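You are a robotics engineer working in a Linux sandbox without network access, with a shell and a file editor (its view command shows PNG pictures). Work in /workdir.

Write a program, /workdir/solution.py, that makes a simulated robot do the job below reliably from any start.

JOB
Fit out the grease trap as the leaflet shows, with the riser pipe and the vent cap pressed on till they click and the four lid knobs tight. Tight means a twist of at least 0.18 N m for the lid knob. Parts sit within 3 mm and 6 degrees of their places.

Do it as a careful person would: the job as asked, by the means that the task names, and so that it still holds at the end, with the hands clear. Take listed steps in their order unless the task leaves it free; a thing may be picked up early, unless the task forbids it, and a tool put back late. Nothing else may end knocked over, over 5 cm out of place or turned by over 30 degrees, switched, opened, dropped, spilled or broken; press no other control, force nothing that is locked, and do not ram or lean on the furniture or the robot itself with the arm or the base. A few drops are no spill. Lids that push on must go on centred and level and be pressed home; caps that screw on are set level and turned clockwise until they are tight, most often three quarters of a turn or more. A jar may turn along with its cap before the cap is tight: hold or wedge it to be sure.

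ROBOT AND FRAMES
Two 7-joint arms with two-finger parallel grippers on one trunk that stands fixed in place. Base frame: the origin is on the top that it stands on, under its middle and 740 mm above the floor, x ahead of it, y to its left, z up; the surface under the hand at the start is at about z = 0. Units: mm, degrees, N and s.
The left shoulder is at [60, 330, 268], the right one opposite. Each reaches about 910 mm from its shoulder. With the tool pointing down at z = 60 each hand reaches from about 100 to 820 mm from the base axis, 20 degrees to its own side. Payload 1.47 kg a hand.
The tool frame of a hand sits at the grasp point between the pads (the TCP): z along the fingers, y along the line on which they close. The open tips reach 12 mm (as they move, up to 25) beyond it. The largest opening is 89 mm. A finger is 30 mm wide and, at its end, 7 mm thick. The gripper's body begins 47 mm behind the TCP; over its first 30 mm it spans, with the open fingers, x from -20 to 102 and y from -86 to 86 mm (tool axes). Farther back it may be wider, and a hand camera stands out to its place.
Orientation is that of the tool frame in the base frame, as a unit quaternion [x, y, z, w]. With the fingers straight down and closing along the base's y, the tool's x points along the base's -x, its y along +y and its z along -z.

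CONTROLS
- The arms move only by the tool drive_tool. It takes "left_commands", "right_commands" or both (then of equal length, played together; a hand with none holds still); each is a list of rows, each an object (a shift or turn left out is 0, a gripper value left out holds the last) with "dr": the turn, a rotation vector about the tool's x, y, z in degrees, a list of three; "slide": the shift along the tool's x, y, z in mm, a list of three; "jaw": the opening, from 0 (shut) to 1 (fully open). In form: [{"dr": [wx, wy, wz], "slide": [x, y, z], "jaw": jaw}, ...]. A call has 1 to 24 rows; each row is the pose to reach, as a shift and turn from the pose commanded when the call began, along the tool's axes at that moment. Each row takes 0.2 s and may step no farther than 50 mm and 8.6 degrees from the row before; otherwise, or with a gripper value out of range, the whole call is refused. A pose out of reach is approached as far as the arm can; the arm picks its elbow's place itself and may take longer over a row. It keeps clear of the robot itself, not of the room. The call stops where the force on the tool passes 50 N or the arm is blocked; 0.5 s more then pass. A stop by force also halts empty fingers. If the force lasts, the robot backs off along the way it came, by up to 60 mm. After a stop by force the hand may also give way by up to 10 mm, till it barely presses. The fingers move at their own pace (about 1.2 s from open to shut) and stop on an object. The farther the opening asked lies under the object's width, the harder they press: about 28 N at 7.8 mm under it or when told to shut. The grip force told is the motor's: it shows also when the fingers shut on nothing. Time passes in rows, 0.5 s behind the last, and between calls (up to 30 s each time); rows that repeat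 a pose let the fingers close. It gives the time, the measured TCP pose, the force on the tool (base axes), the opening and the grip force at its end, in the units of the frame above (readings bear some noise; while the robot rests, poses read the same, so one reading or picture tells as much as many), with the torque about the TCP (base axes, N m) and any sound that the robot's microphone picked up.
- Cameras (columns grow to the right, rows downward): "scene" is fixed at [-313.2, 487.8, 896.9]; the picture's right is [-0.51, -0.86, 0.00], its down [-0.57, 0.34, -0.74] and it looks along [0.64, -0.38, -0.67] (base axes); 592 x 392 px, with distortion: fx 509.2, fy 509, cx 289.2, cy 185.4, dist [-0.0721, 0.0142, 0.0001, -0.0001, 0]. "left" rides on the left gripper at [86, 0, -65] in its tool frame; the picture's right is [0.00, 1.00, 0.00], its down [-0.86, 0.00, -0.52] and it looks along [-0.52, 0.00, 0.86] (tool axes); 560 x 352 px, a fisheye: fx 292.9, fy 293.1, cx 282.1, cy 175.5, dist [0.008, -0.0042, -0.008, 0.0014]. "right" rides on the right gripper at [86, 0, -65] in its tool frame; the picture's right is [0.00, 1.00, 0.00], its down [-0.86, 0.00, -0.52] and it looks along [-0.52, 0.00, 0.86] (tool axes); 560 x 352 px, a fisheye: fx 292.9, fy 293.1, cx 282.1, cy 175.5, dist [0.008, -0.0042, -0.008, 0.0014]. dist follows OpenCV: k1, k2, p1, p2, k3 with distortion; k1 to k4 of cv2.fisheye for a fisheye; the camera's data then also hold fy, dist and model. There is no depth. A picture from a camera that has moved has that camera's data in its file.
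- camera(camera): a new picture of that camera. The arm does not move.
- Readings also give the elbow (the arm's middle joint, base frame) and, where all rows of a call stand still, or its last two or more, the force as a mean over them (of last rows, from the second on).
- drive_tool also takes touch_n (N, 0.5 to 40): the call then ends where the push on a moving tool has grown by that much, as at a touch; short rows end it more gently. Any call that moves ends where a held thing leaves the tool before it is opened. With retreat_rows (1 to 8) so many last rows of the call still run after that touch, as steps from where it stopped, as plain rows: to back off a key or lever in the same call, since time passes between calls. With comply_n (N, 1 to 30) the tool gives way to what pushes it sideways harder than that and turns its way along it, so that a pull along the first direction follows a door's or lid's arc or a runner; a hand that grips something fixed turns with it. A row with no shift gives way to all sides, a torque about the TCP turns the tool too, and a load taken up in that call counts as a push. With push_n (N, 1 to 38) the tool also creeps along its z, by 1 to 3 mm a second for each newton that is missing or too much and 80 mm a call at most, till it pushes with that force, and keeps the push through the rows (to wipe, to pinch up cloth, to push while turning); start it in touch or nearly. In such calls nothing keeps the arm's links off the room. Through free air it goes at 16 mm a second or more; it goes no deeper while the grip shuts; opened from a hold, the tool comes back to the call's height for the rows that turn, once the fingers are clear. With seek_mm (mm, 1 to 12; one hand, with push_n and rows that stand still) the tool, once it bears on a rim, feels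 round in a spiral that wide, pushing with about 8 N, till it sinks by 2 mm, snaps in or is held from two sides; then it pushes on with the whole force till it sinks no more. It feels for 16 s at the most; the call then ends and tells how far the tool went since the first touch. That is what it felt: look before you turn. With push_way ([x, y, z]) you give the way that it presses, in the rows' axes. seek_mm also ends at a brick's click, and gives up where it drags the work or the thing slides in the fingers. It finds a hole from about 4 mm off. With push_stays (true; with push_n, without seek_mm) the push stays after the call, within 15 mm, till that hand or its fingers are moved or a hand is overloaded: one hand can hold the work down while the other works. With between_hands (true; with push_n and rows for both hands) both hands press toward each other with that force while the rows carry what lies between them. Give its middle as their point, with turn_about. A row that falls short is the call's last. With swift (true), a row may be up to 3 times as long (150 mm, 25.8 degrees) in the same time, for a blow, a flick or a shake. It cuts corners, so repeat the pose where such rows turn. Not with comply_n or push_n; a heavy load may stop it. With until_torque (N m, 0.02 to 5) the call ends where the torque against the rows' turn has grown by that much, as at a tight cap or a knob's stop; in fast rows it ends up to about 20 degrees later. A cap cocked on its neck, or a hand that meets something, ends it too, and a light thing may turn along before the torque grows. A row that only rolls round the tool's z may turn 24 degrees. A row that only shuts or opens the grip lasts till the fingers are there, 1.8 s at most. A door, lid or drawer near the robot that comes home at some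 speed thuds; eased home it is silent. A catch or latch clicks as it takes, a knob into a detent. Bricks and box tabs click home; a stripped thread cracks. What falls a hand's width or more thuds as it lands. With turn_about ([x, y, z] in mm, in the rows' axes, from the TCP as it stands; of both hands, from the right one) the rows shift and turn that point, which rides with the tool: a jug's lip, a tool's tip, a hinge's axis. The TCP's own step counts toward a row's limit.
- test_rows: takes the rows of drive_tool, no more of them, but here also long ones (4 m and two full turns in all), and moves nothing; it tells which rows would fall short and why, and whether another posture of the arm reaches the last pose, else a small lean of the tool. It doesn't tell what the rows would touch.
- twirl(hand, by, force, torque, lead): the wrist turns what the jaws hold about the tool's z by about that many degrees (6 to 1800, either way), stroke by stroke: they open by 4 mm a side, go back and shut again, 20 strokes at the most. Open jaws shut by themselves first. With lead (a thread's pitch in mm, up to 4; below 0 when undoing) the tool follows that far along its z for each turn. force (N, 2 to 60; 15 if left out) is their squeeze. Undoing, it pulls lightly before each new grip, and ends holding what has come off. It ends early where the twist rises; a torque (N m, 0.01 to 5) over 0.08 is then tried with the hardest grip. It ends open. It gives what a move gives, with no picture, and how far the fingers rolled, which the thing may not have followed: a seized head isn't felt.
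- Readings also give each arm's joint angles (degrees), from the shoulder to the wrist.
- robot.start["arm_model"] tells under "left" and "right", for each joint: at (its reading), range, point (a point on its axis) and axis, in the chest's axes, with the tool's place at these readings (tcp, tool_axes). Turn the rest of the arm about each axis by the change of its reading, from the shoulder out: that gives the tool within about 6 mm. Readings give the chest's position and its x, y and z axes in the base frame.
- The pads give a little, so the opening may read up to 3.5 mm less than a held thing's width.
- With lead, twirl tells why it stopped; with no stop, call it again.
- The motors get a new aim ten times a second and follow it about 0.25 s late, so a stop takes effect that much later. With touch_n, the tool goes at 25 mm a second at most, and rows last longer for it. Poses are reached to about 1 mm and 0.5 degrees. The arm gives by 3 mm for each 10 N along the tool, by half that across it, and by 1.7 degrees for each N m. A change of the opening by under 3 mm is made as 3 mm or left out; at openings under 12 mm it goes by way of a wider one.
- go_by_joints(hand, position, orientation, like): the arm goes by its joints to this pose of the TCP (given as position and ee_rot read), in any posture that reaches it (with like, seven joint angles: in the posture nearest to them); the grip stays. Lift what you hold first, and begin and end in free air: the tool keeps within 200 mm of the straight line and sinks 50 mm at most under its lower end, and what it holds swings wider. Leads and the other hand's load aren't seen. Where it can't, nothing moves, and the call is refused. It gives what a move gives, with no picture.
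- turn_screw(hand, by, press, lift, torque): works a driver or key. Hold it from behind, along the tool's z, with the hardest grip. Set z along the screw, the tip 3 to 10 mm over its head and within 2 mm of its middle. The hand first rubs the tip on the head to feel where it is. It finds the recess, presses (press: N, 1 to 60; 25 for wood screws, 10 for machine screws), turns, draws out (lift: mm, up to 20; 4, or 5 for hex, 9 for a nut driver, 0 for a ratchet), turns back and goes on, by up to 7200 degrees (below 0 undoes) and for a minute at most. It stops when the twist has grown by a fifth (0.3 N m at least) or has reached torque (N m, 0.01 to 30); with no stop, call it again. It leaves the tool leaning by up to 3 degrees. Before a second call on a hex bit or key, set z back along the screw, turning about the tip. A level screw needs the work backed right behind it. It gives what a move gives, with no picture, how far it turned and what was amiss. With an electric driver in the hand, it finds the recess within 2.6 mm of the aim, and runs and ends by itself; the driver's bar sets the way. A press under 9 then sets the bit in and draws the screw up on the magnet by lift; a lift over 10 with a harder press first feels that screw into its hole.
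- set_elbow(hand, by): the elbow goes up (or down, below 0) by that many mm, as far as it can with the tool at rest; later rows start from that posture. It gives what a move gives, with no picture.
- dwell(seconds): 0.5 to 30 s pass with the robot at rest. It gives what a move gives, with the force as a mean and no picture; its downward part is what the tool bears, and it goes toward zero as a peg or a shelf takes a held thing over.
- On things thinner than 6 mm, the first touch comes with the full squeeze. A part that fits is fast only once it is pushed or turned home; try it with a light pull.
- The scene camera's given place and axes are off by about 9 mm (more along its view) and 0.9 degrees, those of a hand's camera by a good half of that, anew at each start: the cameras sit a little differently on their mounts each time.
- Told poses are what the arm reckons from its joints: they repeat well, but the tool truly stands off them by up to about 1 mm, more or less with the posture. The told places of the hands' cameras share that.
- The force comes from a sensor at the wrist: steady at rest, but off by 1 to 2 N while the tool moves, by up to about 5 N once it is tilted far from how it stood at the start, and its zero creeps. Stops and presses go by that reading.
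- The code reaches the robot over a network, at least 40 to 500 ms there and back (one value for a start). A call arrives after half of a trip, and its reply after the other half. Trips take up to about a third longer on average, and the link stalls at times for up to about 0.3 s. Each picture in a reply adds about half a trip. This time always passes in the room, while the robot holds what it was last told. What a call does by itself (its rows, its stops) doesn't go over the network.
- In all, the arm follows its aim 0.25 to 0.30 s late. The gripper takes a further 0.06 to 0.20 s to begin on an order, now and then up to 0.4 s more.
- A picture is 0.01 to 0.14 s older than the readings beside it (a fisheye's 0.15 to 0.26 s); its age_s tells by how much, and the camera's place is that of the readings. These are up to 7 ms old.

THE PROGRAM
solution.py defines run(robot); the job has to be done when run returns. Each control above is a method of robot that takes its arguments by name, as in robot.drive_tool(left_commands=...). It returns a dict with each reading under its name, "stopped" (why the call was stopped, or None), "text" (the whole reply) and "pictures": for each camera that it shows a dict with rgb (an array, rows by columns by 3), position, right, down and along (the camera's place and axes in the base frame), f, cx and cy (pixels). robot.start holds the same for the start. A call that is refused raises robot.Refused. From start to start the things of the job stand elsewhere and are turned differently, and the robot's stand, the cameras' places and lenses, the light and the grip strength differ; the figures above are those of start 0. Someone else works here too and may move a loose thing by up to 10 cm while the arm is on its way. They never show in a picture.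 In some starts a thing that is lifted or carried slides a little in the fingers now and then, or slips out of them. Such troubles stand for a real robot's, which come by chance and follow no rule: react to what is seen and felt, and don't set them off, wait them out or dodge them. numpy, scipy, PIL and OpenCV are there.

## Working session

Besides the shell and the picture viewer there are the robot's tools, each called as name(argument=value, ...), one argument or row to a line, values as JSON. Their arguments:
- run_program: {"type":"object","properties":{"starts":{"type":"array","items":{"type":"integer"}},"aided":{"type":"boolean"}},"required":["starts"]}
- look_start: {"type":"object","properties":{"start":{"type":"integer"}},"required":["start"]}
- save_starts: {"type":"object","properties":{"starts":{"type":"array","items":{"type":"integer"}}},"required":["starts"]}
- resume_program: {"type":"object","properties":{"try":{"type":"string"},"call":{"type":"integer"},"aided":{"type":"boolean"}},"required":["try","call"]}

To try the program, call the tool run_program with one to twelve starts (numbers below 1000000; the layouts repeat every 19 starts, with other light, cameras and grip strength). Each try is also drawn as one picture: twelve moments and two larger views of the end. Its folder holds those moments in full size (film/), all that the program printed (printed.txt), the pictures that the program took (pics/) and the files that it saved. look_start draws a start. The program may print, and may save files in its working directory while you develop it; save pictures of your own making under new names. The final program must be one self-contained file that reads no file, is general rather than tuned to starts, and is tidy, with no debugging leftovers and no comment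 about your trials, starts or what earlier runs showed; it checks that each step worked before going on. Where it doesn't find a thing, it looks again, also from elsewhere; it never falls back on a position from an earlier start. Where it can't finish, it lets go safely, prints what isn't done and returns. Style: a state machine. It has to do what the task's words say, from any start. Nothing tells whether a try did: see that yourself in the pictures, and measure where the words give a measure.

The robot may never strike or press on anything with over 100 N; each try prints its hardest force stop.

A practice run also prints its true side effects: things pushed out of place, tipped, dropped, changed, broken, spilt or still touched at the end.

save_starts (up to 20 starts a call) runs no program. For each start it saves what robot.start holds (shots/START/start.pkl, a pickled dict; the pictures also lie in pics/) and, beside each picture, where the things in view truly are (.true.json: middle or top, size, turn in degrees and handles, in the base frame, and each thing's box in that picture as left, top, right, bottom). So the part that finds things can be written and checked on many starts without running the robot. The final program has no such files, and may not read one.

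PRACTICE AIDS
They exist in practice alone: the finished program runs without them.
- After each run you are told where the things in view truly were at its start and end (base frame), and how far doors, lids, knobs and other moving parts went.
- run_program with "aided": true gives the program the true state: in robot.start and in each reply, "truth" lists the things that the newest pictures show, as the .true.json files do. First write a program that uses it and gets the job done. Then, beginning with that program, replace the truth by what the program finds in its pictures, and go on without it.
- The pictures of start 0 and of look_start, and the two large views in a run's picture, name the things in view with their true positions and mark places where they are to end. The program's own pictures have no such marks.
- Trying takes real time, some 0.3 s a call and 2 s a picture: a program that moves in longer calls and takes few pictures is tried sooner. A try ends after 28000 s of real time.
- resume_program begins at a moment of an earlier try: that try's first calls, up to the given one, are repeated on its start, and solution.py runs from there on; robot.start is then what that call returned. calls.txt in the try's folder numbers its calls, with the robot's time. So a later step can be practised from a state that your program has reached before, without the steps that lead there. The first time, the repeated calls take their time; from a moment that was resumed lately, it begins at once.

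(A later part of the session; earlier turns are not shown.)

```bash
cd /workdir && cat src/d_view.py src/e_fit.py src/f_parts.py
```

```text
# ---------------------------------------------------------------------------
# Hand cameras and their pictures
# ---------------------------------------------------------------------------

WOOD = np.array([1.125, 1.0, 0.845])         # the table's colour under white light


class Camera:
    """A fisheye on a gripper; its mount and colour balance are refined by calibrate()."""

    def __init__(self, picture):
        self.focal = np.array([picture["f"], picture["fy"]])
        self.centre = np.array([picture["cx"], picture["cy"]])
        self.series = np.r_[np.asarray(picture["dist"])[::-1], 1.0]
        self.size = np.array(picture["rgb"].shape[1::-1])
        self.mount = NOMINAL_MOUNT
        self.gains = np.ones(3)

    def pixels(self, points):
        radius = np.hypot(points[..., 0], points[..., 1]) + 1e-9
        angle = np.arctan2(radius, points[..., 2])
        bent = angle * np.polyval(self.series, np.minimum(angle, 1.3) ** 2)
        return self.centre + self.focal * points[..., :2] * (bent / radius)[..., None]

    def rays(self, pixels):
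        xy = (pixels - self.centre) / self.focal
        angle = bent = np.linalg.norm(xy, axis=-1, keepdims=True) + 1e-9
        for _ in range(4):
            angle = bent / np.polyval(self.series, angle ** 2)
        return np.concatenate([xy * np.sin(angle) / bent, np.cos(angle)], axis=-1)

    def covers(self, pixels, border=3):
        inside = np.all((pixels > border) & (pixels < self.size - 1 - border), axis=-1)
        return inside & (np.linalg.norm((pixels - self.centre) / self.focal, axis=-1) < 1.02)


def sample(image, pixels):
    shape = pixels.shape[:-1]
    grid = pixels.reshape(-1, shape[-1], 2).astype(np.float32)
    values = cv2.remap(image, grid, None, cv2.INTER_LINEAR, borderMode=cv2.BORDER_REPLICATE)
    return values.reshape(shape + image.shape[2:])


class View:
    """One picture, with the tool pose and opening it was taken at."""

    def __init__(self, camera, rgb, tool, opening, load=()):
        self.camera, self.rgb, self.tool, self.opening = camera, rgb, tool, opening
        self.gripper = moved(fingers(opening) + PALM[:1] + list(load), tool)

    @property
    def eye(self):
        return self.tool @ self.camera.mount

    def project(self, points):
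        return self.camera.pixels(apply(inv(self.eye), points))

    def on_plane(self, pixels, z):
        eye = self.eye
        way = self.camera.rays(np.asarray(pixels, float)) @ eye[:3, :3].T
        return eye[:3, 3] + way * (z - eye[2, 3]) / way[..., 2:]

    def sees(self, points, solids=(), grow=1.5):
        """Which points are in the picture and hidden neither by the gripper nor by the solids."""
        seen = self.camera.covers(self.project(points))
        for solid in [*self.gripper, *solids]:
            seen[seen] = ~solid.hides(points[seen], self.eye[:3, 3], grow)
        return seen

    def clear_pixels(self, solids=(), grow=2.5):
        """A mask of the pixels that show neither the gripper nor the solids."""
        grid = np.stack(np.meshgrid(*(np.arange(1, n, 3) for n in self.camera.size)), axis=-1).astype(float)
        eye = self.eye
        far = eye[:3, 3] + 1500 * self.camera.rays(grid) @ eye[:3, :3].T
        clear = self.camera.covers(grid)
        for solid in [*self.gripper, *solids]:
            clear[clear] = ~solid.hides(far[clear], eye[:3, 3], grow)
        return cv2.resize(clear.astype(np.float32), tuple(self.camera.size))

    @cached_property
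    def tones(self):
        """The picture in logarithms of balanced colour."""
        smooth = cv2.GaussianBlur(self.rgb.astype(np.float32), (0, 0), 0.7)
        return np.log(smooth * self.camera.gains.astype(np.float32) + 12)

    def share(self, colour):
        """How far each pixel has the named colour, from 0 to 1."""
        level = self.tones[..., 1]
        red, yellow = self.tones[..., 0] - level, level - self.tones[..., 2]
        plain = ramp(red, -0.15, -0.08) * ramp(yellow, -0.25, -0.15)
        return {
            "red": lambda: ramp(red, 0.35, 0.6) * ramp(yellow, 0.35, 0.2),
            "orange": lambda: ramp(red, 0.4, 0.55) * ramp(yellow, 0.25, 0.4),
            "yellow": lambda: ramp(yellow, 0.45, 0.65) * ramp(red, 0.55, 0.4),
            "green": lambda: ramp(red, -0.08, -0.15) * ramp(yellow, -0.08, 0),
            "blue": lambda: ramp(yellow, -0.15, -0.3),
            "wood": lambda: ramp(red + yellow, 0.1, 0.17) * ramp(red, 0.4, 0.3) * ramp(yellow, 0.6, 0.45),
            "paper": lambda: ramp(red + yellow, 0.22, 0.14) * plain,
            "grey": lambda: ramp(red + yellow, 0.16, 0.08) * plain,
            "black": lambda: plain * ramp(yellow, 0.6, 0.4) * np.maximum(
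                ramp(np.percentile(level[::4, ::4], 70) - level, 0.25, 0.8), 0.8 * ramp(red + yellow, 0.16, 0.08)),
        }[colour]().astype(np.float32)


def plane_grid(z, step, x=(-80, 720), y=(-960, 960)):
    X, Y = np.meshgrid(np.arange(*x, step), np.arange(*y, step), indexing="ij")
    return np.stack([X, Y, np.full(X.shape, z)], axis=-1).astype(float)


def search_edges(view, tones, edges, reach):
    """Looks across each predicted edge for the nearest strong one.

    Gives the pixels found, the normals, and a strength from 0 to 1."""
    pixels = view.project(edges[:, :3])
    along = unit(view.project(edges[:, :3] + 0.5 * edges[:, 3:]) - pixels)
    normal = along[:, ::-1] * (-1, 1)
    offsets = np.arange(-reach - 1.5, reach + 1.51, 0.5)
    across = pixels[:, None] + offsets[:, None] * normal[:, None]
    profile = sum(sample(tones, across + side * along[:, None]) for side in (-1.2, 0, 1.2)) / 3
    change = profile[:, 4:] - profile[:, :-4]
    grey = change.mean(axis=-1)
    slope = np.sqrt(grey ** 2 + 1.5 * ((change - grey[..., None]) ** 2).sum(axis=-1))
    peak = (slope[:, 1:-1] >= slope[:, :-2]) & (slope[:, 1:-1] > slope[:, 2:])
    strength = slope[:, 1:-1] ** 2 / (slope[:, 1:-1] ** 2 + 0.12 ** 2)
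    best = np.argmax(peak * strength * np.exp(-(offsets[3:-3] / reach) ** 2), axis=1)
    rows = np.arange(len(edges))
    a, b, c = (slope[rows, best + k] for k in range(3))
    offset = offsets[3:-3][best] + 0.25 * np.clip((a - c) / np.minimum(a - 2 * b + c, -1e-6), -1, 1)
    return pixels + offset[:, None] * normal, normal, (peak * strength)[rows, best]


# ---------------------------------------------------------------------------
# Calibration of a hand camera against the table's grain and its own fingers
# ---------------------------------------------------------------------------

def balance_colours(camera, views):
    """Wood is the most common warm colour around the robot; it serves as the colour reference."""
    grid = plane_grid(0, 12, (0, 640), (-450, 450)).reshape(-1, 3)
    colours = np.vstack([sample(v.rgb, v.project(grid[v.sees(grid)])[None])[0] for v in views]).astype(float)
    colours = colours[(colours.max(axis=1) < 250) & (colours.min(axis=1) > 50)]
    warmth = colours[:, 0] / colours[:, 2]
    low, high = np.percentile(warmth, (60, 88))
    wood = colours[(warmth >= low) & (warmth <= high)]
    camera.gains = WOOD / np.median(wood / wood[:, 1:2], axis=0)


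def is_wood(tones):
    red, blue = tones[..., 0] - tones[..., 1], tones[..., 1] - tones[..., 2]
    return (red > -0.03) & (red < 0.27) & (blue > -0.02) & (blue < 0.47)


def match_grain(views, reach, step=1.5, half=10):
    """Spots on the table that two views both show, as rows (view, view, pixel, pixel)."""
    grid = plane_grid(0, step)
    maps = []
    for view in views:
        pixels = view.project(grid)
        tones = sample(view.tones, pixels)
        steep = unit(view.eye[:3, 3] - grid)[..., 2] > 0.55
        usable = (sample(view.clear_pixels(), pixels) > 0.99) & steep & is_wood(cv2.blur(tones, (5, 5)))
        usable = cv2.erode(usable.astype(np.uint8), np.ones((2 * half + 1,) * 2))
        edge = half + reach + 1
        usable[:edge] = usable[-edge:] = usable[:, :edge] = usable[:, -edge:] = 0
        grain = tones[..., 1] + tones[..., 2]
        maps.append((cv2.GaussianBlur(grain, (0, 0), 0.8) - cv2.GaussianBlur(grain, (0, 0), 4), usable))
    matches = []
    for i, j in itertools.combinations(range(len(views)), 2):
        spots = cv2.goodFeaturesToTrack(maps[i][0], 50, 0.02, 14, mask=maps[i][1] & maps[j][1], blockSize=7)
        for col, row in [] if spots is None else spots[:, 0].astype(int):
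            patch, field_ = (maps[k][0][row - n:row + n + 1, col - n:col + n + 1] for k, n in ((i, half), (j, half + reach)))
            score = cv2.matchTemplate(field_, patch, cv2.TM_CCOEFF_NORMED)
            r, c = np.unravel_index(score.argmax(), score.shape)
            if score[r, c] < 0.75 or min(r, c) == 0 or max(r, c) == 2 * reach:
                continue
            n = score[r - 1:r + 2, c - 1:c + 2].astype(float)
            mixed = (n[2, 2] + n[0, 0] - n[0, 2] - n[2, 0]) / 4
            curve = np.array([[n[2, 1] + n[0, 1] - 2 * n[1, 1], mixed], [mixed, n[1, 2] + n[1, 0] - 2 * n[1, 1]]])
            if np.linalg.eigvalsh(curve)[1] < -0.02:
                move = np.array([r, c]) - reach - np.linalg.solve(curve, [n[2, 1] - n[0, 1], n[1, 2] - n[1, 0]]) / 2
                spot = grid[row, col]
                matches.append([i, j, *views[i].project(spot), *views[j].project(spot + [*move * step, 0])])
    return np.array(matches).reshape(-1, 6)


def finger_outline(opening):
    """The straight outlines of the open fingers as the camera sees them."""
    edges = []
    for s in (-1, 1):
        pad = s * opening / 2 + 0.6
        edges += [line((16, pad + 3 * s, 9.05), (16, pad + 6 * s, 9.05), 0.4),
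                  line((10, pad, 10.3), (-10, pad, 10.3), 1.5),
                  line((-14.25, pad, 6), (-14.25, pad, -10), 1.5),
                  line((16, pad + 6.4 * s, 8), (16, pad + 6.4 * s, 0), 1.0)]
    return np.vstack(edges)


def calibrate(camera, views):
    """Refines the camera's mount; gives the median mismatch on the table in mm."""
    balance_colours(camera, views)
    tools = np.array([view.tool for view in views])
    blend = View(camera, np.percentile([view.rgb for view in views], 75, axis=0), np.eye(4), views[0].opening)
    edges = finger_outline(np.mean([view.opening for view in views]))
    six = np.zeros(6)
    for reach, finger_reach in ((13, 0), (4, 7), (0, 3)):
        if reach:
            matches = match_grain(views, reach)
            pairs = [(matches[:, k].astype(int), camera.rays(matches[:, 2 + 2 * k:4 + 2 * k])) for k in (0, 1)]
        found, normal, strength = search_edges(blend, blend.tones, edges, max(finger_reach, 1))

        def misfit(six):
            mount = NOMINAL_MOUNT @ twist(six)
            spots = []
            for index, rays in pairs:
                eyes = (tools @ mount)[index]
                way = (eyes[:, :3, :3] @ rays[..., None])[..., 0]
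                spots.append(eyes[:, :2, 3] - way[:, :2] * eyes[:, 2:3, 3] / way[:, 2:])
            off = np.sum((camera.pixels(apply(inv(mount), edges[:, :3])) - found) * normal, axis=1)
            return np.r_[(spots[0] - spots[1]).ravel(), off * strength * bool(finger_reach), six / [60, 60, 60, 6, 6, 6]]

        weights = np.r_[np.full(2 * len(matches), min(1, 100 / max(len(matches), 1))), np.ones(len(edges) + 6)]
        fit = least_squares(misfit, six, f_scale=0.7,
                            loss=lambda z: weights * np.array([np.log1p(z), 1 / (1 + z), -1 / (1 + z) ** 2]))
        six = fit.x
        camera.mount = NOMINAL_MOUNT @ twist(six)
    return np.median(np.abs(fit.fun[:2 * len(matches)])) if len(matches) > 40 else np.inf


# ---------------------------------------------------------------------------
# Fitting a model's edges to pictures
# ---------------------------------------------------------------------------

@dataclass
class Model:
    """A thing in its own frame: origin in the middle of its foot, z up."""
    name: str
    solids: list
    edges: np.ndarray
    barrels: list = field(default_factory=list)     # cylinders whose flanks count as edges

    @cached_property
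    def skin(self):
        return skin(self.solids, 12)

    @cached_property
    def middle(self):
        return (self.skin.min(axis=0) + self.skin.max(axis=0)) / 2

    def outline(self, T, view, others=()):
        """The edges that view shows of the model at T, in the model's frame."""
        eye = apply(inv(T), view.eye[:3, 3])
        edges = np.vstack([self.edges] + [flanks(barrel, eye) for barrel in self.barrels])
        seen = view.sees(apply(T, edges[:, :3]), others)
        for solid in self.solids:
            seen[seen] = ~solid.hides(edges[seen, :3], eye, -0.45)
        return edges[seen]


def placed(T, edges):
    return np.hstack([apply(T, edges[:, :3]), edges[:, 3:] @ T[:3, :3].T])


# How far a fit may move a pose: shifts in mm, then turns in degrees.
SLIDE = np.array([20, 20, 0, 0, 0, 0])
PLANAR = np.array([20, 20, 0, 0, 0, 20])
LEVEL = np.array([20, 20, 10, 0, 0, 20])
FREE = np.array([20, 20, 10, 5, 5, 20])


def fit_pose(model, T, views, freedom, reaches=(6, 4, 2.5, 2), others=(), axes=np.eye(3)):
    """Moves the model from T onto the edges in the views.

    Gives the pose and its support, the share of its visible edges that the pictures bear out."""
    free = np.asarray(freedom) > 0
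    stiffness = np.diag(1 / np.asarray(freedom, float)[free] ** 2)
    tones = [view.tones for view in views]
    total, support = np.zeros(6), 0.0
    for reach in reaches:
        centre = apply(T, model.middle)
        rows, misses, strengths = [], [], []
        for view, tone in zip(views, tones):
            edges = placed(T, model.outline(T, view, others))
            if len(edges) < 8:
                continue
            found, normal, strength = search_edges(view, tone, edges, reach)
            pixels = view.project(edges[:, :3])
            slope = np.stack([np.sum((view.project(edges[:, :3] + step) - pixels) * normal, axis=1)
                              for step in np.eye(3)], axis=1)
            rows.append(np.hstack([slope @ axes, np.radians(np.cross(edges[:, :3] - centre, slope)) @ axes]))
            misses.append(np.sum((found - pixels) * normal, axis=1))
            strengths.append(strength)
        if not rows:
            return T, 0.0
        J, miss, strength = np.vstack(rows)[:, free], np.concatenate(misses), np.concatenate(strengths)
        step = np.zeros(free.sum())
        for scale in np.geomspace(reach, reach / 3, 5):
            weight = strength / (1 + ((miss - J @ step) / scale) ** 2) ** 2
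            step = np.linalg.solve((J.T * weight) @ J + stiffness, (J.T * weight) @ miss - stiffness @ total[free])
        support = float(np.mean(strength * np.exp(-((miss - J @ step) / 1.2) ** 2)))
        six = np.zeros(6)
        six[free] = step
        total += six
        frame = pose(centre, axes)
        T = frame @ twist(six) @ inv(frame) @ T
    return T, support


# ---------------------------------------------------------------------------
# The parts of the grease trap
# ---------------------------------------------------------------------------

FLOOR, RIM = 11.3, 118.0                    # heights in the tank, whose x runs from inlet to outlet
STUDS = [(100, 85), (-100, -85), (100, -85), (-100, 85)]
STUD_TOP = 134.0
STUB_X, STUB_TOP = 90.0, 68.5
SLOT_X = {"inlet baffle": -45.0, "outlet baffle": 50.0}
BASKET_X = -86.0
LID_THICKNESS = 3.0
VENT_X, VENT_TOP = 90.0, 17.5


def frame_of(outer, inner, z):
    """Four boxes that make a rectangular frame."""
    return ([box(outer[0], (s * inner[1], s * outer[1]), z) for s in (-1, 1)]
            + [box((s * inner[0], s * outer[0]), outer[1], z) for s in (-1, 1)])


def tank_model():
    studs = [cylinder(2.7, (RIM, STUD_TOP), x, y) for x, y in STUDS]
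    solids = (frame_of((135, 96), (122, 72), (RIM - 3, RIM)) + frame_of((125, 75), (122, 72), (0, RIM)) + studs
              + [box(124, 74, (0, FLOOR)), cylinder(14, (50, STUB_TOP), STUB_X), cylinder(18, (FLOOR, 54), STUB_X),
                 rod((-155, 0, 85), (-124, 0, 85), 20), rod((124, 0, 36), (155, 0, 36), 20)])
    edges = [rectangle(135, 95.8, RIM), rectangle(121.9, 71.9, RIM), ring(11.7, STUB_TOP, STUB_X)]
    return Model("tank", solids, np.vstack(edges), studs)


def lid_model():
    bar = box(44, 5.5, (29.5, 39))
    solids = [box(135, 96, (0, LID_THICKNESS)), bar, cylinder(11, (0, VENT_TOP - 1), VENT_X)]
    solids += [cylinder(4, (0, 30), x) for x in (-38, 38)]
    edges = [rectangle(134.7, 95.8, LID_THICKNESS), wireframe(bar), ring(8.1, VENT_TOP, VENT_X, count=24)]
    edges += [ring(3.5, LID_THICKNESS, x, y, 12) for x, y in STUDS]
    return Model("lid", solids, np.vstack(edges))


def closed_tank_model():
    tank, lid = tank_model(), lid_model()
    on_rim = shift(z=RIM)
    edges = placed(on_rim, lid.edges[:-12 * len(STUDS)])
    tips = [ring(2.7, STUD_TOP, x, y, 10) for x, y in STUDS]
    return Model("closed tank", tank.solids + moved(lid.solids, on_rim), np.vstack([edges, *tips]), tank.barrels)


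def baffle_model(name, height):
    grip, plate = box(5.7, 27.2, (height - 16, height)), box(1.5, 70.7, (0, height - 16))
    return Model(name, [grip, plate], np.vstack([wireframe(grip, 2), wireframe(plate, 5)]))


def basket_model():
    bar = box(5.8, 62.7, (93, 101))
    solids = frame_of((33, 63), (30, 60), (0, 70)) + [box(33, 63, (0, 3)), bar]
    solids += [box(5.8, (s * 60, s * 63), (70, 95)) for s in (-1, 1)]
    edges = [wireframe(box(33, 63, (0, 70)), 4), rectangle(29.8, 59.8, 70), rectangle(5.7, 62.5, 101, 3)]
    return Model("basket", solids, np.vstack(edges))


def riser_model():
    barrels = [cylinder(18.7, (16, 52)), cylinder(19.7, (0, 16))]
    edges = [ring(18.7, 52), ring(15, 52), ring(19.7, 0), ring(15.5, 0)]
    return Model("riser", barrels, np.vstack(edges), barrels)


def knob_model():
    barrels = [cylinder(14.3, (8.5, 20)), cylinder(7.2, (0, 8.5))]
    edges = [ring(14.3, 20), ring(14.3, 8.5), ring(7.2, 0, count=16), ring(5.3, 20, count=24)]
    return Model("knob", barrels, np.vstack(edges), barrels)


def cap_model():
    barrel = cylinder(14.9, (0, 16))
    return Model("cap", [barrel, cylinder(7, (16, 18.5))], np.vstack([ring(14.9, 16), ring(14.9, 0), ring(11.5, 0)]), [barrel])


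def leaflet_model():
    """The leaflet's stand; its origin is the middle of the front foot, and it leans back along x."""
    lean = turn(y=28)
    solids = [box((0, 3), 210, (0, 300)).moved(lean), box((20, 193), 210, (0, 35)), box((70, 193), 210, (0, 130)),
              box((110, 170), 210, (0, 205))]
    edges = [line((0, -210, 0.5), (0, 210, 0.5), 6)] + [line((0, y, 0), (0, y, 300), 6) for y in (-210, 210)]
    return Model("leaflet", solids, placed(lean, np.vstack(edges)))


MODELS = {model.name: model for model in (
    tank_model(), closed_tank_model(), lid_model(), baffle_model("inlet baffle", 102),
    baffle_model("outlet baffle", 98), basket_model(), riser_model(), knob_model(), cap_model(), leaflet_model())}


@dataclass(eq=False)
class Grip:
    """A way to hold a part: the tool's pose in the part's frame."""
    tool: np.ndarray
    width: float
    lean: float
    cost: float


def grips(height, bite, width, leans, yaws=(0,), corner=0.0, aside=(0,), cost=0.0):
    """Grips about the point at that height on the part's axis, with the finger tips bite mm beyond it.

    A leaning hand holds up to corner mm nearer to its fingers' lower edge, to keep that off the ground."""
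    found = []
    for lean, yaw, x in itertools.product(leans, yaws, aside):
        offset = shift(x=x - corner * np.sin(np.radians(lean)), z=bite - tip_depth(width))
        found.append(Grip(tool_pose((0, 0, height), yaw, lean) @ offset, width, lean, cost + abs(lean) / 10 + abs(x) / 4))
    return found


def end_grips(length, bite):
    """Grips by both ends of a round part that lies."""
    return [Grip(shift(z=length / 2) @ turn(y=90) @ turn(z=yaw) @ shift(x=x, z=bite - tip_depth(length)), length, 90, 10 + abs(x) / 5)
            for yaw, x in itertools.product((90, -90), (0, -10, 10))]


@dataclass
class Part:
    """How a part is held and where it goes."""
    seats: list                     # its poses in the tank's frame
    entry: float                    # how high above its seat it first meets the trap
    slack: float                    # how high above its seat it may come to rest before it is fastened
    symmetry: int                   # how many turns about its z count as the same
    grips: list


ROUND = 24
SLIGHT = (0, -15, 15, -30, 30)
STEEP = (-45, -60, -75, -90, 45, 60, 75, 90)
ACROSS = (-75, -90, -105, -120, 75, 90, 105, 120)

PARTS = {
    "riser": Part([shift(STUB_X, 0, 54)], STUB_TOP - 54, 12.5, ROUND,
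                  grips(40, 10, 37, SLIGHT) + grips(35, 7, 37, STEEP) + end_grips(52, 8) + grips(10, 8, 39, (180,))
                  + grips(42, 5, 37, ACROSS, cost=2) + grips(14, 5, 39, ACROSS, cost=2)),
    "inlet baffle": Part([shift(SLOT_X["inlet baffle"], 0, FLOOR)], RIM - FLOOR, 2.5, 2, grips(94, 6, 12, SLIGHT, (90,))),
    "outlet baffle": Part([shift(SLOT_X["outlet baffle"], 0, FLOOR)], RIM - FLOOR, 2.5, 2, grips(90, 6, 12, SLIGHT, (90,))),
    "basket": Part([shift(BASKET_X, 0, FLOOR)], RIM - FLOOR, 2.5, 2, grips(97, 10, 12, SLIGHT, (90,))),
    "lid": Part([shift(z=RIM)], STUD_TOP - RIM, 2.5, 1, grips(34, 9, 11, SLIGHT, (0, 180))),
    "knob": Part([shift(x, y, RIM + LID_THICKNESS) for x, y in STUDS], STUD_TOP - RIM - LID_THICKNESS, 7.0, ROUND,
                 grips(14, 5, 27, SLIGHT + STEEP, corner=5) + grips(14, 4, 27, SLIGHT[:3], aside=(-7, 7))
                 + grips(14, 3, 27, (-60, 60) + ACROSS, cost=2) + grips(14, 3, 27, (180,))),
    "cap": Part([shift(VENT_X, 0, RIM + 4)], VENT_TOP - 4, 7.0, ROUND,
                grips(10, 4, 30, SLIGHT + STEEP, corner=5) + grips(9, 3, 30, ACROSS + (180,), cost=2)),
}
```

```bash
cd /workdir && cat src/g_find.py src/h_scene.py src/i_hand.py
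```

```text
# ---------------------------------------------------------------------------
# Finding things
# ---------------------------------------------------------------------------

CELL = 3.0


@dataclass
class Sign:
    """How a thing in one attitude shows from above: a patch of colour at some height."""
    colour: str
    height: float
    half: tuple                     # half the patch's length and width, or its radius
    attitudes: list                 # the thing's poses that give this patch, seen from its middle on the ground


def on_side(length, radius, angle=90):
    return shift(z=radius) @ turn(y=angle) @ shift(z=-length / 2)


def both_ways(T):
    return [T, turn(z=180) @ T]


def round_attitudes(length, radius, count):
    return [np.eye(4), on_side(length, length / 2, 180)] + [turn(z=360 * k / count) @ on_side(length, radius) for k in range(count)]


SIGNS = {
    "tank": [Sign("grey", RIM, (135, 96), both_ways(np.eye(4)))],
    "closed tank": [Sign("grey", RIM + LID_THICKNESS, (135, 96), both_ways(np.eye(4)))],
    "lid": [Sign("grey", 18, (135, 96), both_ways(shift(z=15)))],
    "leaflet": [Sign("paper", 0, (45, 210), both_ways(shift(x=-45)))],
    "inlet baffle": [Sign("red", 98, (7, 27), [np.eye(4)])],
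    "outlet baffle": [Sign("blue", 94, (7, 27), [np.eye(4)])],
    "basket": [Sign("yellow", 60, (34, 64), [np.eye(4)])],
    "riser": [Sign("grey", 20, (27, 20), both_ways(on_side(52, 19.3))),
              Sign("grey", 45, (21,), [np.eye(4), on_side(52, 26, 180)])],
    "knob": [Sign("black", 14, (15,), round_attitudes(20, 13.5, 8))],
    "cap": [Sign("blue", 12, (16,), round_attitudes(19, 15, 8))],
}


def overhead(views, masks, colours, z):
    """The mean share of the colours on the plane at height z, and how well each cell was seen."""
    grid = plane_grid(z, CELL)
    total, weight = np.zeros((2,) + grid.shape[:2], np.float32)
    for view, mask in zip(views, masks):
        eye = view.eye[:3, 3]
        near = np.hypot(grid[..., 0] - eye[0], grid[..., 1] - eye[1]) < 2.3 * (eye[2] - z)
        if not near.any():
            continue
        window = tuple(slice(k.min(), k.max() + 1) for k in np.nonzero(near))
        pixels = view.project(grid[window])
        seen = ramp(sample(mask, pixels), 0.8, 1) * ramp(unit(eye - grid[window])[..., 2], 0.4, 0.8)
        seen *= view.camera.covers(pixels)
        total[window] += seen * sample(sum(view.share(colour) for colour in colours), pixels)
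        weight[window] += seen
    return total / (weight + 1e-3), np.minimum(weight, 1)


def best_run(values):
    """The slice with the largest sum."""
    sums = np.r_[0, np.cumsum(values)]
    end = np.argmax(sums - np.minimum.accumulate(sums))
    return slice(np.argmin(sums[:end + 1]), end)


def patch_kernels(half, yaw, border):
    """The inside of a patch and a border around it, on the overhead grid."""
    n = int((np.linalg.norm(half) + 1.5 * border + 3) / CELL)
    cells = np.stack(np.mgrid[-n:n + 1, -n:n + 1, 0:1], axis=-1)[:, :, 0] * CELL
    shape = cylinder(half[0], (-999, 999)) if len(half) == 1 else box(*half, 999).moved(turn(z=yaw))
    distance = shape.distance(cells)
    inside = ramp(distance, 1, -2) * (distance > -2 * border)
    around = ramp(distance, 0, 3) * (distance < border + 2)
    return [(kernel / kernel.sum()).astype(np.float32) for kernel in (inside, around)]


def spot(sign, views, masks, ground, region, count):
    """The likeliest places of a sign, as pairs of a score and the pose of the patch's middle on the ground."""
    share, seen = overhead(views, masks, [sign.colour], ground + sign.height)
    small = max(sign.half) < 40
    yaws = [0] if len(sign.half) == 1 else np.arange(0, 180, 10 if small else 4)
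    scores = []
    for yaw in yaws:
        inside, around = ([cv2.filter2D(image, -1, kernel, borderType=cv2.BORDER_CONSTANT) for image in (share * seen, seen)]
                          for kernel in patch_kernels(sign.half, yaw, 8 if small else 14))
        scores.append(inside[0] / np.maximum(inside[1], 0.6) - (around[0] + 0.02) / (around[1] + 0.04))
    best, which = np.max(scores, axis=0) * region, np.argmax(scores, axis=0)
    grid, places = plane_grid(ground, CELL), []
    while len(places) < count and best.max() > 0.25:
        cell = np.unravel_index(best.argmax(), best.shape)
        places.append((float(best[cell]), flat(*grid[cell], yaws[which[cell]])))
        best[np.linalg.norm(grid - grid[cell], axis=-1) < 1.7 * max(sign.half)] = 0
    return places


def best_views(model, T, views, others, count):
    """The views that show the most of the model, the nearest counting most."""
    centre = apply(T, model.middle)
    worth = [len(model.outline(T, view, others)) / np.linalg.norm(view.eye[:3, 3] - centre) for view in views]
    return [views[k] for k in np.argsort(worth)[::-1][:count] if worth[k] > 0.25 * max(worth)]


def match(model, guesses, views, others, freedom):
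    """Fits each guess; gives the pairs of pose and support, the best first."""
    fits = [fit_pose(model, T, views, freedom, (7, 4), others) for T in guesses]
    fits = [fit_pose(model, T, views, freedom, (3, 2, 2), others) for T, _ in sorted(fits, key=lambda fit: -fit[1])[:4]]
    return sorted(fits, key=lambda fit: -fit[1])


END_FOR_END = shift(z=52) @ turn(y=180)


def socket_evidence(T, views, others):
    """Positive where the riser's wide socket lies at the foot of T, negative where it lies at the top.

    The socket shows by its width and by the thin line of its step."""
    widths, lines = [], []
    for view in views:
        eye = apply(inv(T), view.eye[:3, 3])
        swell = []
        for zone in ((2, 14), (38, 50)):
            edges = flanks(cylinder(19.2, zone), eye, 1.0)
            points, outward = apply(T, edges[:, :3]), unit(edges[:, :3] * (1, 1, 0)) @ T[:3, :3].T
            found, normal, strength = search_edges(view, view.tones, placed(T, edges), 4)
            pixels = view.project(points)
            offset = np.sum((found - pixels) * normal, axis=1) / np.sum((view.project(points + outward) - pixels) * normal, axis=1)
            offset[~view.sees(points, others) | (strength < 0.15)] = np.nan
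            swell.append([np.nanmedian(side) if np.isfinite(side).sum() > 4 else np.nan for side in offset.reshape(2, -1)])
        widths.append(np.clip(np.sum(np.subtract(*swell)) / 2, -1, 1))
        contrast = []
        for z in (16, 36):
            arc = ring(19.2, z, count=90)[:, :3]
            arc = arc[(np.sum(unit(arc * (1, 1, 0)) * unit(eye - arc), axis=1) > 0.25) & view.sees(apply(T, arc), others)]
            if len(arc) < 10:
                break
            strips = apply(T, arc[:, None] + np.arange(-4, 4.1, 0.25)[:, None] * UP)
            profile = sample(view.tones, view.project(strips)).mean(axis=(0, 2))
            contrast.append(np.abs(2 * profile[6:-6] - profile[:-12] - profile[12:]).max())
        if len(contrast) == 2:
            lines.append(np.clip((contrast[0] - contrast[1]) / 0.08, -1, 1))
    return float(np.nansum(widths) + np.sum(lines))


# ---------------------------------------------------------------------------
# What is known of the table
# ---------------------------------------------------------------------------

BOARD_TOP = 8.0
STAND = ([cylinder(radius, z, 60, y) for y in (-330, 330) for radius, z in ((50, (0, 330)), (64, (0, 12)))]
         + [cylinder(48, (0, 85)), box((-100, 75), 30, (80, 110))])
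STOCK = {"tank": 1, "lid": 1, "leaflet": 1, "inlet baffle": 1, "outlet baffle": 1, "basket": 1, "riser": 1, "knob": 4, "cap": 1}


@dataclass(eq=False)
class Thing:
    model: Model
    pose: np.ndarray = None         # None while its place isn't known
    seat: np.ndarray = None         # its pose in the tank's frame, once it is in its place
    done: bool = False
    certainty: float = 0.0          # of the riser: the evidence that its socket is at the pose's foot

    @property
    def name(self):
        return self.model.name

    @property
    def part(self):
        return PARTS[self.name]

    @property
    def centre(self):
        return apply(self.pose, self.model.middle)

    @property
    def solids(self):
        return moved(self.model.solids, self.pose)


def patches(mask, least_area, top):
    """Boxes of the given height over the larger patches of an overhead mask."""
    labels, count = ndimage.label(ndimage.binary_opening(mask, iterations=2))
    grid, found = plane_grid(0, CELL), []
    for label in range(1, count + 1):
        cells = grid[labels == label][:, :2]
        if len(cells) * CELL ** 2 > least_area:
            (x, y), (length, width), yaw = cv2.minAreaRect(cells.astype(np.float32))
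            found.append(box(length / 2 + CELL / 2, width / 2 + CELL / 2, (0, top)).moved(flat(x, y, 0, yaw)))
    return found


class Scene:
    def __init__(self):
        self.things = [Thing(MODELS[name]) for name, count in STOCK.items() for _ in range(count)]
        self.tank = self.things[0]
        self.boards, self.racks = [], []
        self.clutter = [box((-60, 720), 960, (0, 135)), box((470, 720), 960, (0, 275))]     # until the table is surveyed
        self.table = self.bare = np.zeros(plane_grid(0, CELL).shape[:2], bool)

    def named(self, name):
        return [thing for thing in self.things if thing.name == name]

    def solids(self, without=()):
        known = [thing for thing in self.things if thing.pose is not None and thing not in without]
        return STAND + self.racks + [solid for thing in known for solid in thing.solids]

    def obstacles(self, without=()):
        return self.solids(without) + self.clutter

    def ground(self, point):
        on_board = any(board.distance(np.r_[point[:2], 1]) < 0 for board in self.boards)
        return BOARD_TOP if on_board else 0.0

    def put(self, thing, T):
        """Notes a thing's pose; what sits in the tank goes with the tank."""
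        thing.pose = T
        for other in self.things if thing is self.tank else ():
            if other.seat is not None:
                other.pose = T @ other.seat

    def free_seats(self, thing):
        taken = [other.seat[:2, 3] for other in self.named(thing.name) if other.seat is not None and other is not thing]
        return [seat for seat in thing.part.seats if all(np.linalg.norm(seat[:2, 3] - xy) > 20 for xy in taken)]

    def map_table(self, views):
        """Finds the table's extent, its bare wood, the green boards and any cloth on it."""
        masks = [view.clear_pixels(STAND) for view in views]
        grid = plane_grid(0, CELL)
        share, seen = overhead(views, masks, ["wood", "green", "orange"], 0)
        evidence = (share - 0.45) * seen
        across = best_run(evidence[(grid[:, 0, 0] > -30) & (grid[:, 0, 0] < 220)].sum(axis=0))
        self.table = np.zeros(share.shape, bool)
        self.table[best_run(evidence[:, across].sum(axis=1)), across] = True
        shares = {colour: cv2.blur(overhead(views, masks, [colour], z)[0], (3, 3)) * self.table
                  for colour, z in (("wood", 0), ("green", BOARD_TOP), ("orange", 30))}
        self.bare = shares["wood"] > 0.35
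        self.boards = patches(shares["green"] > 0.4, 3000, BOARD_TOP)
        self.clutter = patches(shares["orange"] > 0.4, 2500, 90)

    def free_spots(self, thing, count=14):
        """Places on bare wood with room around the thing, the roomiest and nearest first."""
        grid = plane_grid(0, CELL)[::4, ::4]
        room = (ndimage.distance_transform_edt(self.bare) * CELL)[::4, ::4] + 30
        for solid in self.obstacles([thing]) + self.boards:
            room = np.minimum(room, np.min([solid.distance(grid + z * UP) for z in (4, 60, 115)], axis=0))
        size = np.linalg.norm(thing.model.skin[:, :2], axis=1).max()
        worth = np.minimum(room - size, 90) - 0.08 * np.linalg.norm(grid - thing.centre, axis=-1)
        worth[(room < size + 25) | (ndimage.distance_transform_edt(self.table)[::4, ::4] * CELL < size + 70)] = -np.inf
        spots = []
        while len(spots) < count and np.isfinite(worth.max()):
            spots.append(grid[np.unravel_index(worth.argmax(), worth.shape)])
            worth[np.linalg.norm(grid - spots[-1], axis=-1) < 70] = -np.inf
        return spots


# ---------------------------------------------------------------------------
# Driving one hand
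# ---------------------------------------------------------------------------

class Setback(Exception):
    """A step went wrong in a way that a fresh look and a new plan may mend."""


class Hand:
    def __init__(self, robot, name):
        self.robot, self.name = robot, name
        self.arm = Arm(robot.start, name)
        self.camera = Camera(robot.start["pictures"][name])
        self.parked = False
        self.load = None            # the thing in the fingers
        self.load_pose = None       # its pose in the tool's frame
        self.clicks = 0             # how many clicks its calls have heard
        self.read(robot.start)
        self.aim = self.tool        # the pose last commanded, from which rows count
        self.arrival = self.tool    # the pose in free air from which it went down

    def read(self, reply):
        def reading(key):
            return np.array(reply[f"{self.name}_{key}"], float)

        self.tool = pose(reading("position"), Rotation.from_quat(reading("ee_rot")).as_matrix())
        self.joints, self.opening = reading("joint angles"), float(reading("opening"))
        self.force, self.moment = reading("ft_force"), reading("moment")
        self.stopped = reply.get("stopped") or ""
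        self.clicks += any(sound in str(reply.get("heard")) for sound in ("snap", "click"))

    @property
    def load_solids(self):
        return moved(self.load.model.solids, self.load_pose) if self.load else []

    def skin(self, step):
        return hand_skin(self.opening, step, (self.load.model, self.load_pose) if self.load else None)

    def drive(self, rows, **options):
        self.read(self.robot.drive_tool(**{f"{self.name}_commands": rows}, **options))
        self.aim = self.tool if self.stopped or "push_n" in options else self.aim @ twist(
            [*rows[-1].get("slide", (0, 0, 0)), *rows[-1].get("dr", (0, 0, 0))])

    def move(self, goal, step=35.0, **options):
        """Goes straight to goal; tells whether it got there."""
        change = inv(self.aim) @ goal
        slide, dr = change[:3, 3], rotvec(change)
        count = int(np.clip(np.ceil(max(np.linalg.norm(slide) / step, np.linalg.norm(dr) / 6)), 1, 24))
        self.drive([{"slide": list(slide * k / count), "dr": list(dr * k / count)} for k in range(1, count + 1)], **options)
        if np.linalg.norm(self.tool[:3, 3] - goal[:3, 3]) > 4 and not self.stopped:
            self.aim, self.stopped = self.tool, "out of reach"
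        return not self.stopped

    def swing(self, goal, posture):
        self.read(self.robot.go_by_joints(hand=self.name, position=list(goal[:3, 3]), like=list(posture),
                                          orientation=list(Rotation.from_matrix(goal[:3, :3]).as_quat())))
        self.aim = self.arrival = self.tool if self.stopped else goal

    def rise(self):
        """Goes straight up to the height at which it arrived."""
        height = self.arrival[2, 3] - self.aim[2, 3]
        if height > 3 and not self.move(raised(self.aim, height)):
            raise Setback(f"the {self.name} hand was stopped on its way up: {self.stopped}")

    def twirl(self, **options):
        self.read(self.robot.twirl(hand=self.name, **options))
        self.aim = self.tool

    def open_to(self, opening):
        if abs(opening - self.opening) > 1.5 or opening == 0:
            self.drive([{"jaw": float(np.clip(opening / FULL_OPENING, 0, 1))}])

    def rest(self):
        self.read(self.robot.dwell(seconds=0.5))

    def look(self):
        self.rest()
        rgb = self.robot.camera(camera=self.name)["pictures"][self.name]["rgb"]
        return View(self.camera, rgb, self.tool, self.opening, self.load_solids)
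```

```bash
cd /workdir && cat src/j_plan.py src/k_move.py
```

```text
# ---------------------------------------------------------------------------
# Planning: grips, vantage points and routes that keep clear
# ---------------------------------------------------------------------------

CRUISE = (185.0, 160.0, 142.0)      # heights at which the hand's or its load's lowest point travels
LINK_RADIUS = 56.0
LEAST_GAP = 2.5
MOST_STRAIN = 5.0


@lru_cache(maxsize=None)
def gripper_skin(opening, step):
    return skin(fingers(opening) + PALM, step)


def hand_skin(opening, step, load=None):
    """Points on the gripper and on its load, a pair of a model and its pose in the tool's frame."""
    points = gripper_skin(round(opening), step)
    return points if load is None else np.vstack([points, apply(load[1], load[0].skin)])


def lowest(tool, points):
    return (points @ tool[2, :3]).min() + tool[2, 3]


def forearm(joint_points):
    """Points along the arm from the elbow to the flange."""
    elbow, wrist, flange = (joint_points[..., k, :] for k in (3, 4, 6))
    return np.concatenate([np.linspace(elbow, wrist, 7), np.linspace(wrist, flange, 4)])


@dataclass
class Reach:
    """A tool pose near the work, with the pose straight above it at which the hand arrives."""
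    tool: np.ndarray
    above: np.ndarray
    posture: np.ndarray
    opening: float
    cost: float


@dataclass
class Transfer:
    hand: "Hand"
    grip: Grip
    pick: Reach
    place: Reach
    seat: np.ndarray = None         # None where the part is only set down, to be taken anew

    @property
    def goal(self):
        return self.place.tool @ inv(self.grip.tool)

    @property
    def cost(self):
        return self.grip.cost + self.pick.cost + self.place.cost + 0.5 * self.hand.parked


class Planner:
    def __init__(self, scene, hands):
        self.scene, self.hands = scene, hands
        self.refused = []           # pairs of a hand and a pose that it would not go to

    def obstacles(self, hand, without=(), idle_parked=True):
        other, = (other for other in self.hands if other is not hand)
        q = other.arm.rest_posture if idle_parked else other.joints
        tool, points, _ = (values[0] for values in other.arm.forward(q))
        links = [rod(points[a], points[b], LINK_RADIUS + 12) for a, b in ((0, 3), (3, 4))]
        links += [rod(points[4], apply(tool, (0, 0, 25)), 110)]
        return self.scene.obstacles(without) + links

    def was_refused(self, hand, T):
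        return any(who is hand and np.linalg.norm(T[:3, 3] - other[:3, 3]) < 25 and np.linalg.norm(rotvec(inv(T) @ other)) < 10
                   for who, other in self.refused)

    def posture(self, hand, q, poses, obstacles):
        """The posture in which the arm ends when it goes from q through the poses, and the strain on the way."""
        path = [q]
        for T in poses:
            (q,), (reached,) = hand.arm.solve(T, q)
            if not reached or not hand.arm.allowed(q):
                return None, np.inf
            path.append(q)
        links = forearm(hand.arm.forward(np.array(path))[1])
        if min(clearance(links, obstacles, 99), links[..., 2].min()) < LINK_RADIUS + 8:
            return None, np.inf
        return q, max(hand.arm.strain(step) for step in path)

    def gap(self, tool, openings, obstacles):
        """The gripper's least distance from the obstacles on its way straight down to tool."""
        points = apply(tool, np.vstack([hand_skin(opening, 8) for opening in openings]))
        is_tip = (points - tool[:3, 3]) @ tool[:3, 2] > -20
        tips, body = (min(part[:, 2].min(), clearance(part, self.scene.boards, 30)) for part in (points[is_tip], points[~is_tip]))
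        gap = min(clearance(points, obstacles, 20), 3 * tips - 1.5, body - 4)
        if gap > 0:
            coarse = apply(tool, hand_skin(openings[0], 16))
            gap = clearance(np.array([coarse + z * UP for z in (25, 55, 95, 140)]), obstacles, gap)
        return gap

    def best_reach(self, hand, tools, openings, obstacles, load=None):
        """The easiest of the tool poses to come straight down to, or None.

        openings lists the choices, the best first, as pairs of the opening on the way and the one that holds."""
        options = []
        for tool in tools:
            wrist = apply(tool, (0, 0, -246)) - hand.arm.shoulder
            if tool[2, 2] > 0.1 or abs(tool[2, 1]) > 0.3 or np.linalg.norm(wrist) > 730:
                continue
            for rank, choice in enumerate(openings):
                gap = self.gap(tool, choice, obstacles)
                if gap > LEAST_GAP:
                    twisted = abs(wrap(bearing(tool) - heading(wrist)))
                    options.append((2 * rank + 14 / gap + 8 * abs(tool[2, 1]), twisted / 200, tool, choice))
                    break
        found = []
        for cost, twisted, tool, choice in sorted(options, key=lambda option: option[0] + option[1]):
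            if len(found) > 5 or any(reach.cost < cost + twisted + 0.3 for reach in found):
                break
            bottom = lowest(tool, hand_skin(choice[1], 16, load))
            heights = [raised(tool, max(cruise - bottom, 45)) for cruise in CRUISE]
            for low in hand.arm.postures(tool)[:3]:
                for level, above in enumerate(heights):
                    posture, strain = self.posture(hand, low, [above], obstacles)
                    if strain < MOST_STRAIN and not self.was_refused(hand, above):
                        found.append(Reach(tool, above, posture, choice[0], cost + twisted + strain + level))
                        break
        return min(found, key=lambda reach: reach.cost, default=None)

    def hold(self, hand, thing, grip, poses, margins):
        """The best reach that holds the thing by grip at one of the poses, or None."""
        count = thing.part.symmetry
        tools = [levelled(thing, T) @ turn(z=360 * k / count) @ grip.tool for T in poses for k in range(count)]
        return self.best_reach(hand, tools, [(grip.width + margin, grip.width) for margin in margins],
                               self.obstacles(hand, [thing]), (thing.model, inv(grip.tool)))

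    def transfer(self, thing, start, goals, leans=180, picks=None):
        """The easiest way for one hand to bring the thing from start to one of the goals, or None."""
        picks = {} if picks is None else picks
        best = None
        for grip in sorted(thing.part.grips, key=lambda grip: grip.cost):
            if abs(grip.lean) > leans or (best and best.cost < grip.cost + 2.5):
                break
            if not any(abs(wrap(tilt(goal) + sign * grip.lean)) <= 95 for goal in goals for sign in (-1, 1)):
                continue
            for hand in self.hands:
                if (hand, grip) not in picks:
                    picks[hand, grip] = self.hold(hand, thing, grip, [start], (19, 9))
                place = picks[hand, grip] and self.hold(hand, thing, grip, goals, (11, 7))
                if place:
                    option = Transfer(hand, grip, picks[hand, grip], place)
                    best = option if best is None or option.cost < best.cost else best
        return best

    def next_transfer(self, thing, direct=True):
        """A transfer to the thing's seat, or else to a free spot from which it can go on."""
        tank, picks = self.scene.tank.pose, {}
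        seats = [tank @ raised(seat, thing.part.slack / 2) for seat in self.scene.free_seats(thing)]
        leans = 15 if thing.name == "riser" else 90
        plan = self.transfer(thing, thing.pose, seats, leans, picks) if direct else None
        if plan:
            goal = apply(inv(tank), plan.goal[:3, 3])
            seat = min(thing.part.seats, key=lambda seat: np.linalg.norm(seat[:3, 3] - goal))
            return replace(plan, seat=seat)
        spots = [pose(spot) for spot in self.scene.free_spots(thing)]
        yaws = [0] if thing.part.symmetry == ROUND else [0, 45, 90, 135]
        plans = []
        for spot, yaw in itertools.product(spots, yaws):
            standing = spot @ turn(z=yaw)
            plan = self.transfer(thing, thing.pose, [standing], picks=picks)
            if plan and self.transfer(thing, standing, seats, leans):
                plans.append(plan)
            if len(plans) == 3:
                break
        if plans:
            return min(plans, key=lambda plan: plan.cost)
        radius = thing.model.skin[:, 0].max()
        for spot, yaw in itertools.product(spots if thing.part.symmetry == ROUND else [], range(0, 360, 90)):
            lying = spot @ turn(z=yaw) @ on_side(2 * thing.model.middle[2], radius)
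            plan = self.transfer(thing, thing.pose, [lying], picks=picks)
            if plan and (self.transfer(thing, lying, seats, leans) or self.transfer(thing, lying, [spot])):
                return plan
        return None

    def from_above(self, thing, point, openings):
        """A hand and a reach that bring the finger tips straight down on a point of a seated thing."""
        tip = apply(thing.pose, point) + tip_depth(openings[1]) * UP
        tools = [tool_pose(tip, bearing(self.scene.tank.pose) + yaw) for yaw in range(0, 360, 15)]
        options = [(hand, self.best_reach(hand, tools, [openings], self.obstacles(hand, [thing]))) for hand in self.hands]
        return min((option for option in options if option[1]), default=(None, None),
                   key=lambda option: option[1].cost + 1.5 * option[0].parked)

    def vantages(self, thing, hands, count, farther=0.0):
        """A hand, and poses for it with their postures, that show the thing well from several sides."""
        size = np.linalg.norm(thing.model.skin - thing.model.middle, axis=1).max()
        others, choices = self.scene.solids([thing]), []
        for hand in hands:
            points, obstacles = hand.skin(16), self.obstacles(hand, [hand.load])
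            options = []
            for yaw, pitch, side in itertools.product(range(0, 360, 30), (0, 18, -18), (0, -48, 48) if hand.load else (0,)):
                tool = tool_pose((0, 0, 0), yaw, pitch)
                eye = tool @ hand.camera.mount
                way = eye[:3, :3] @ (np.sin(np.radians(side)), 0, np.cos(np.radians(side)))
                needed = (CRUISE[-1] + 8 - lowest(tool, points) + eye[2, 3] - thing.centre[2]) / -way[2]
                tool[:3, 3] = thing.centre - way * (max(needed, 130 + 1.1 * size) + farther) - eye[:3, 3]
                if np.linalg.norm(apply(tool, (0, 0, -246)) - hand.arm.shoulder) < 720 and not self.was_refused(hand, tool):
                    view = View(hand.camera, None, tool, hand.opening, hand.load_solids)
                    worth = len(thing.model.outline(thing.pose, view, others)) / np.linalg.norm(view.eye[:3, 3] - thing.centre)
                    options.append((worth * (1 if pitch == 0 else 0.8), tool, view.eye[:3, 3]))
            chosen = []
            for worth, tool, eye in sorted(options, key=lambda option: -option[0]):
                if worth == 0 or len(chosen) == count:
                    break
                if all(angle_between(eye - thing.centre, other[3] - thing.centre) > 33 for other in chosen):
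                    if clearance(apply(tool, points), obstacles, 30) > 25:
                        chosen += [(worth, tool, q, eye) for q in hand.arm.postures(tool)[:1]
                                   if self.posture(hand, q, [], obstacles)[1] < 2.5]
            choices.append((sum(option[0] for option in chosen) * (0.8 if hand.parked else 1), hand, chosen))
        _, hand, chosen = max(choices, key=lambda choice: choice[0])
        return hand, [option[1:3] for option in chosen]

    def route(self, hand, goal):
        """Postures that lead to the posture goal with the arm, the hand and its load clear, or None."""
        obstacles = self.obstacles(hand, [hand.load], idle_parked=False)
        points = hand.skin(24)

        def room(postures):
            tools, joints, _ = hand.arm.forward(postures)
            least = clearance(forearm(joints), obstacles, LINK_RADIUS + 30) - LINK_RADIUS
            for tool in tools:
                least = min(clearance(apply(tool, points), obstacles, least), lowest(tool, points) - CRUISE[-1] + 30)
            return least

        def is_clear(a, b):
            return room(np.linspace(a, b, int(np.abs(b - a).max() / 3) + 2)) > needed

        start = hand.joints
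        needed = min(22, room([start]) - 4, room([goal]) - 4)
        if is_clear(start, goal):
            return [goal]
        vias = sorted(hand.arm.waypoints(start, goal), key=lambda q: np.abs(q - start).sum() + np.abs(q - goal).sum())
        vias = [q for q in vias if room([q]) > needed][:30]
        onward = []
        for via in vias:
            if is_clear(via, goal):
                if is_clear(start, via):
                    return [via, goal]
                onward.append(via)
        for first in (via for via in vias if is_clear(start, via)):
            for second in onward:
                if is_clear(first, second):
                    return [first, second, goal]
        return None


def levelled(thing, T):
    """A round thing's pose, rolled about its axis so that its y is level."""
    if thing.part.symmetry != ROUND or abs(T[2, 2]) > 0.999:
        return T
    y = unit(np.cross(UP, T[:3, 2]))
    return pose(T[:3, 3], np.column_stack([np.cross(y, T[:3, 2]), y, T[:3, 2]]))


class Mover:
    """Takes the hands through free air; only one is out at a time."""

    def __init__(self, planner):
        self.planner, self.hands = planner, planner.hands

    def go(self, hand, goal, posture):
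        for other in self.hands:
            if other is not hand:
                self.park(other)
        hand.parked = False
        self.travel(hand, goal, posture)

    def park(self, hand):
        if not hand.parked:
            self.travel(hand, hand.arm.rest_pose, hand.arm.rest_posture)
            hand.parked = True

    def travel(self, hand, goal, posture):
        hand.rise()
        route = self.planner.route(hand, posture)
        try:
            if route is None:
                raise Setback(f"there is no clear way for the {hand.name} hand")
            legs = [q for a, b in zip([hand.joints, *route], route) for q in hand.arm.legs(a, b)]
            for q in legs:
                hand.swing(goal if q is legs[-1] else hand.arm.forward(q)[0][0], q)
                if hand.stopped:
                    raise Setback(f"the {hand.name} hand was stopped on its way: {hand.stopped}")
        except (Setback, hand.robot.Refused) as why:
            self.planner.refused.append((hand, goal))
            raise Setback(str(why))
```

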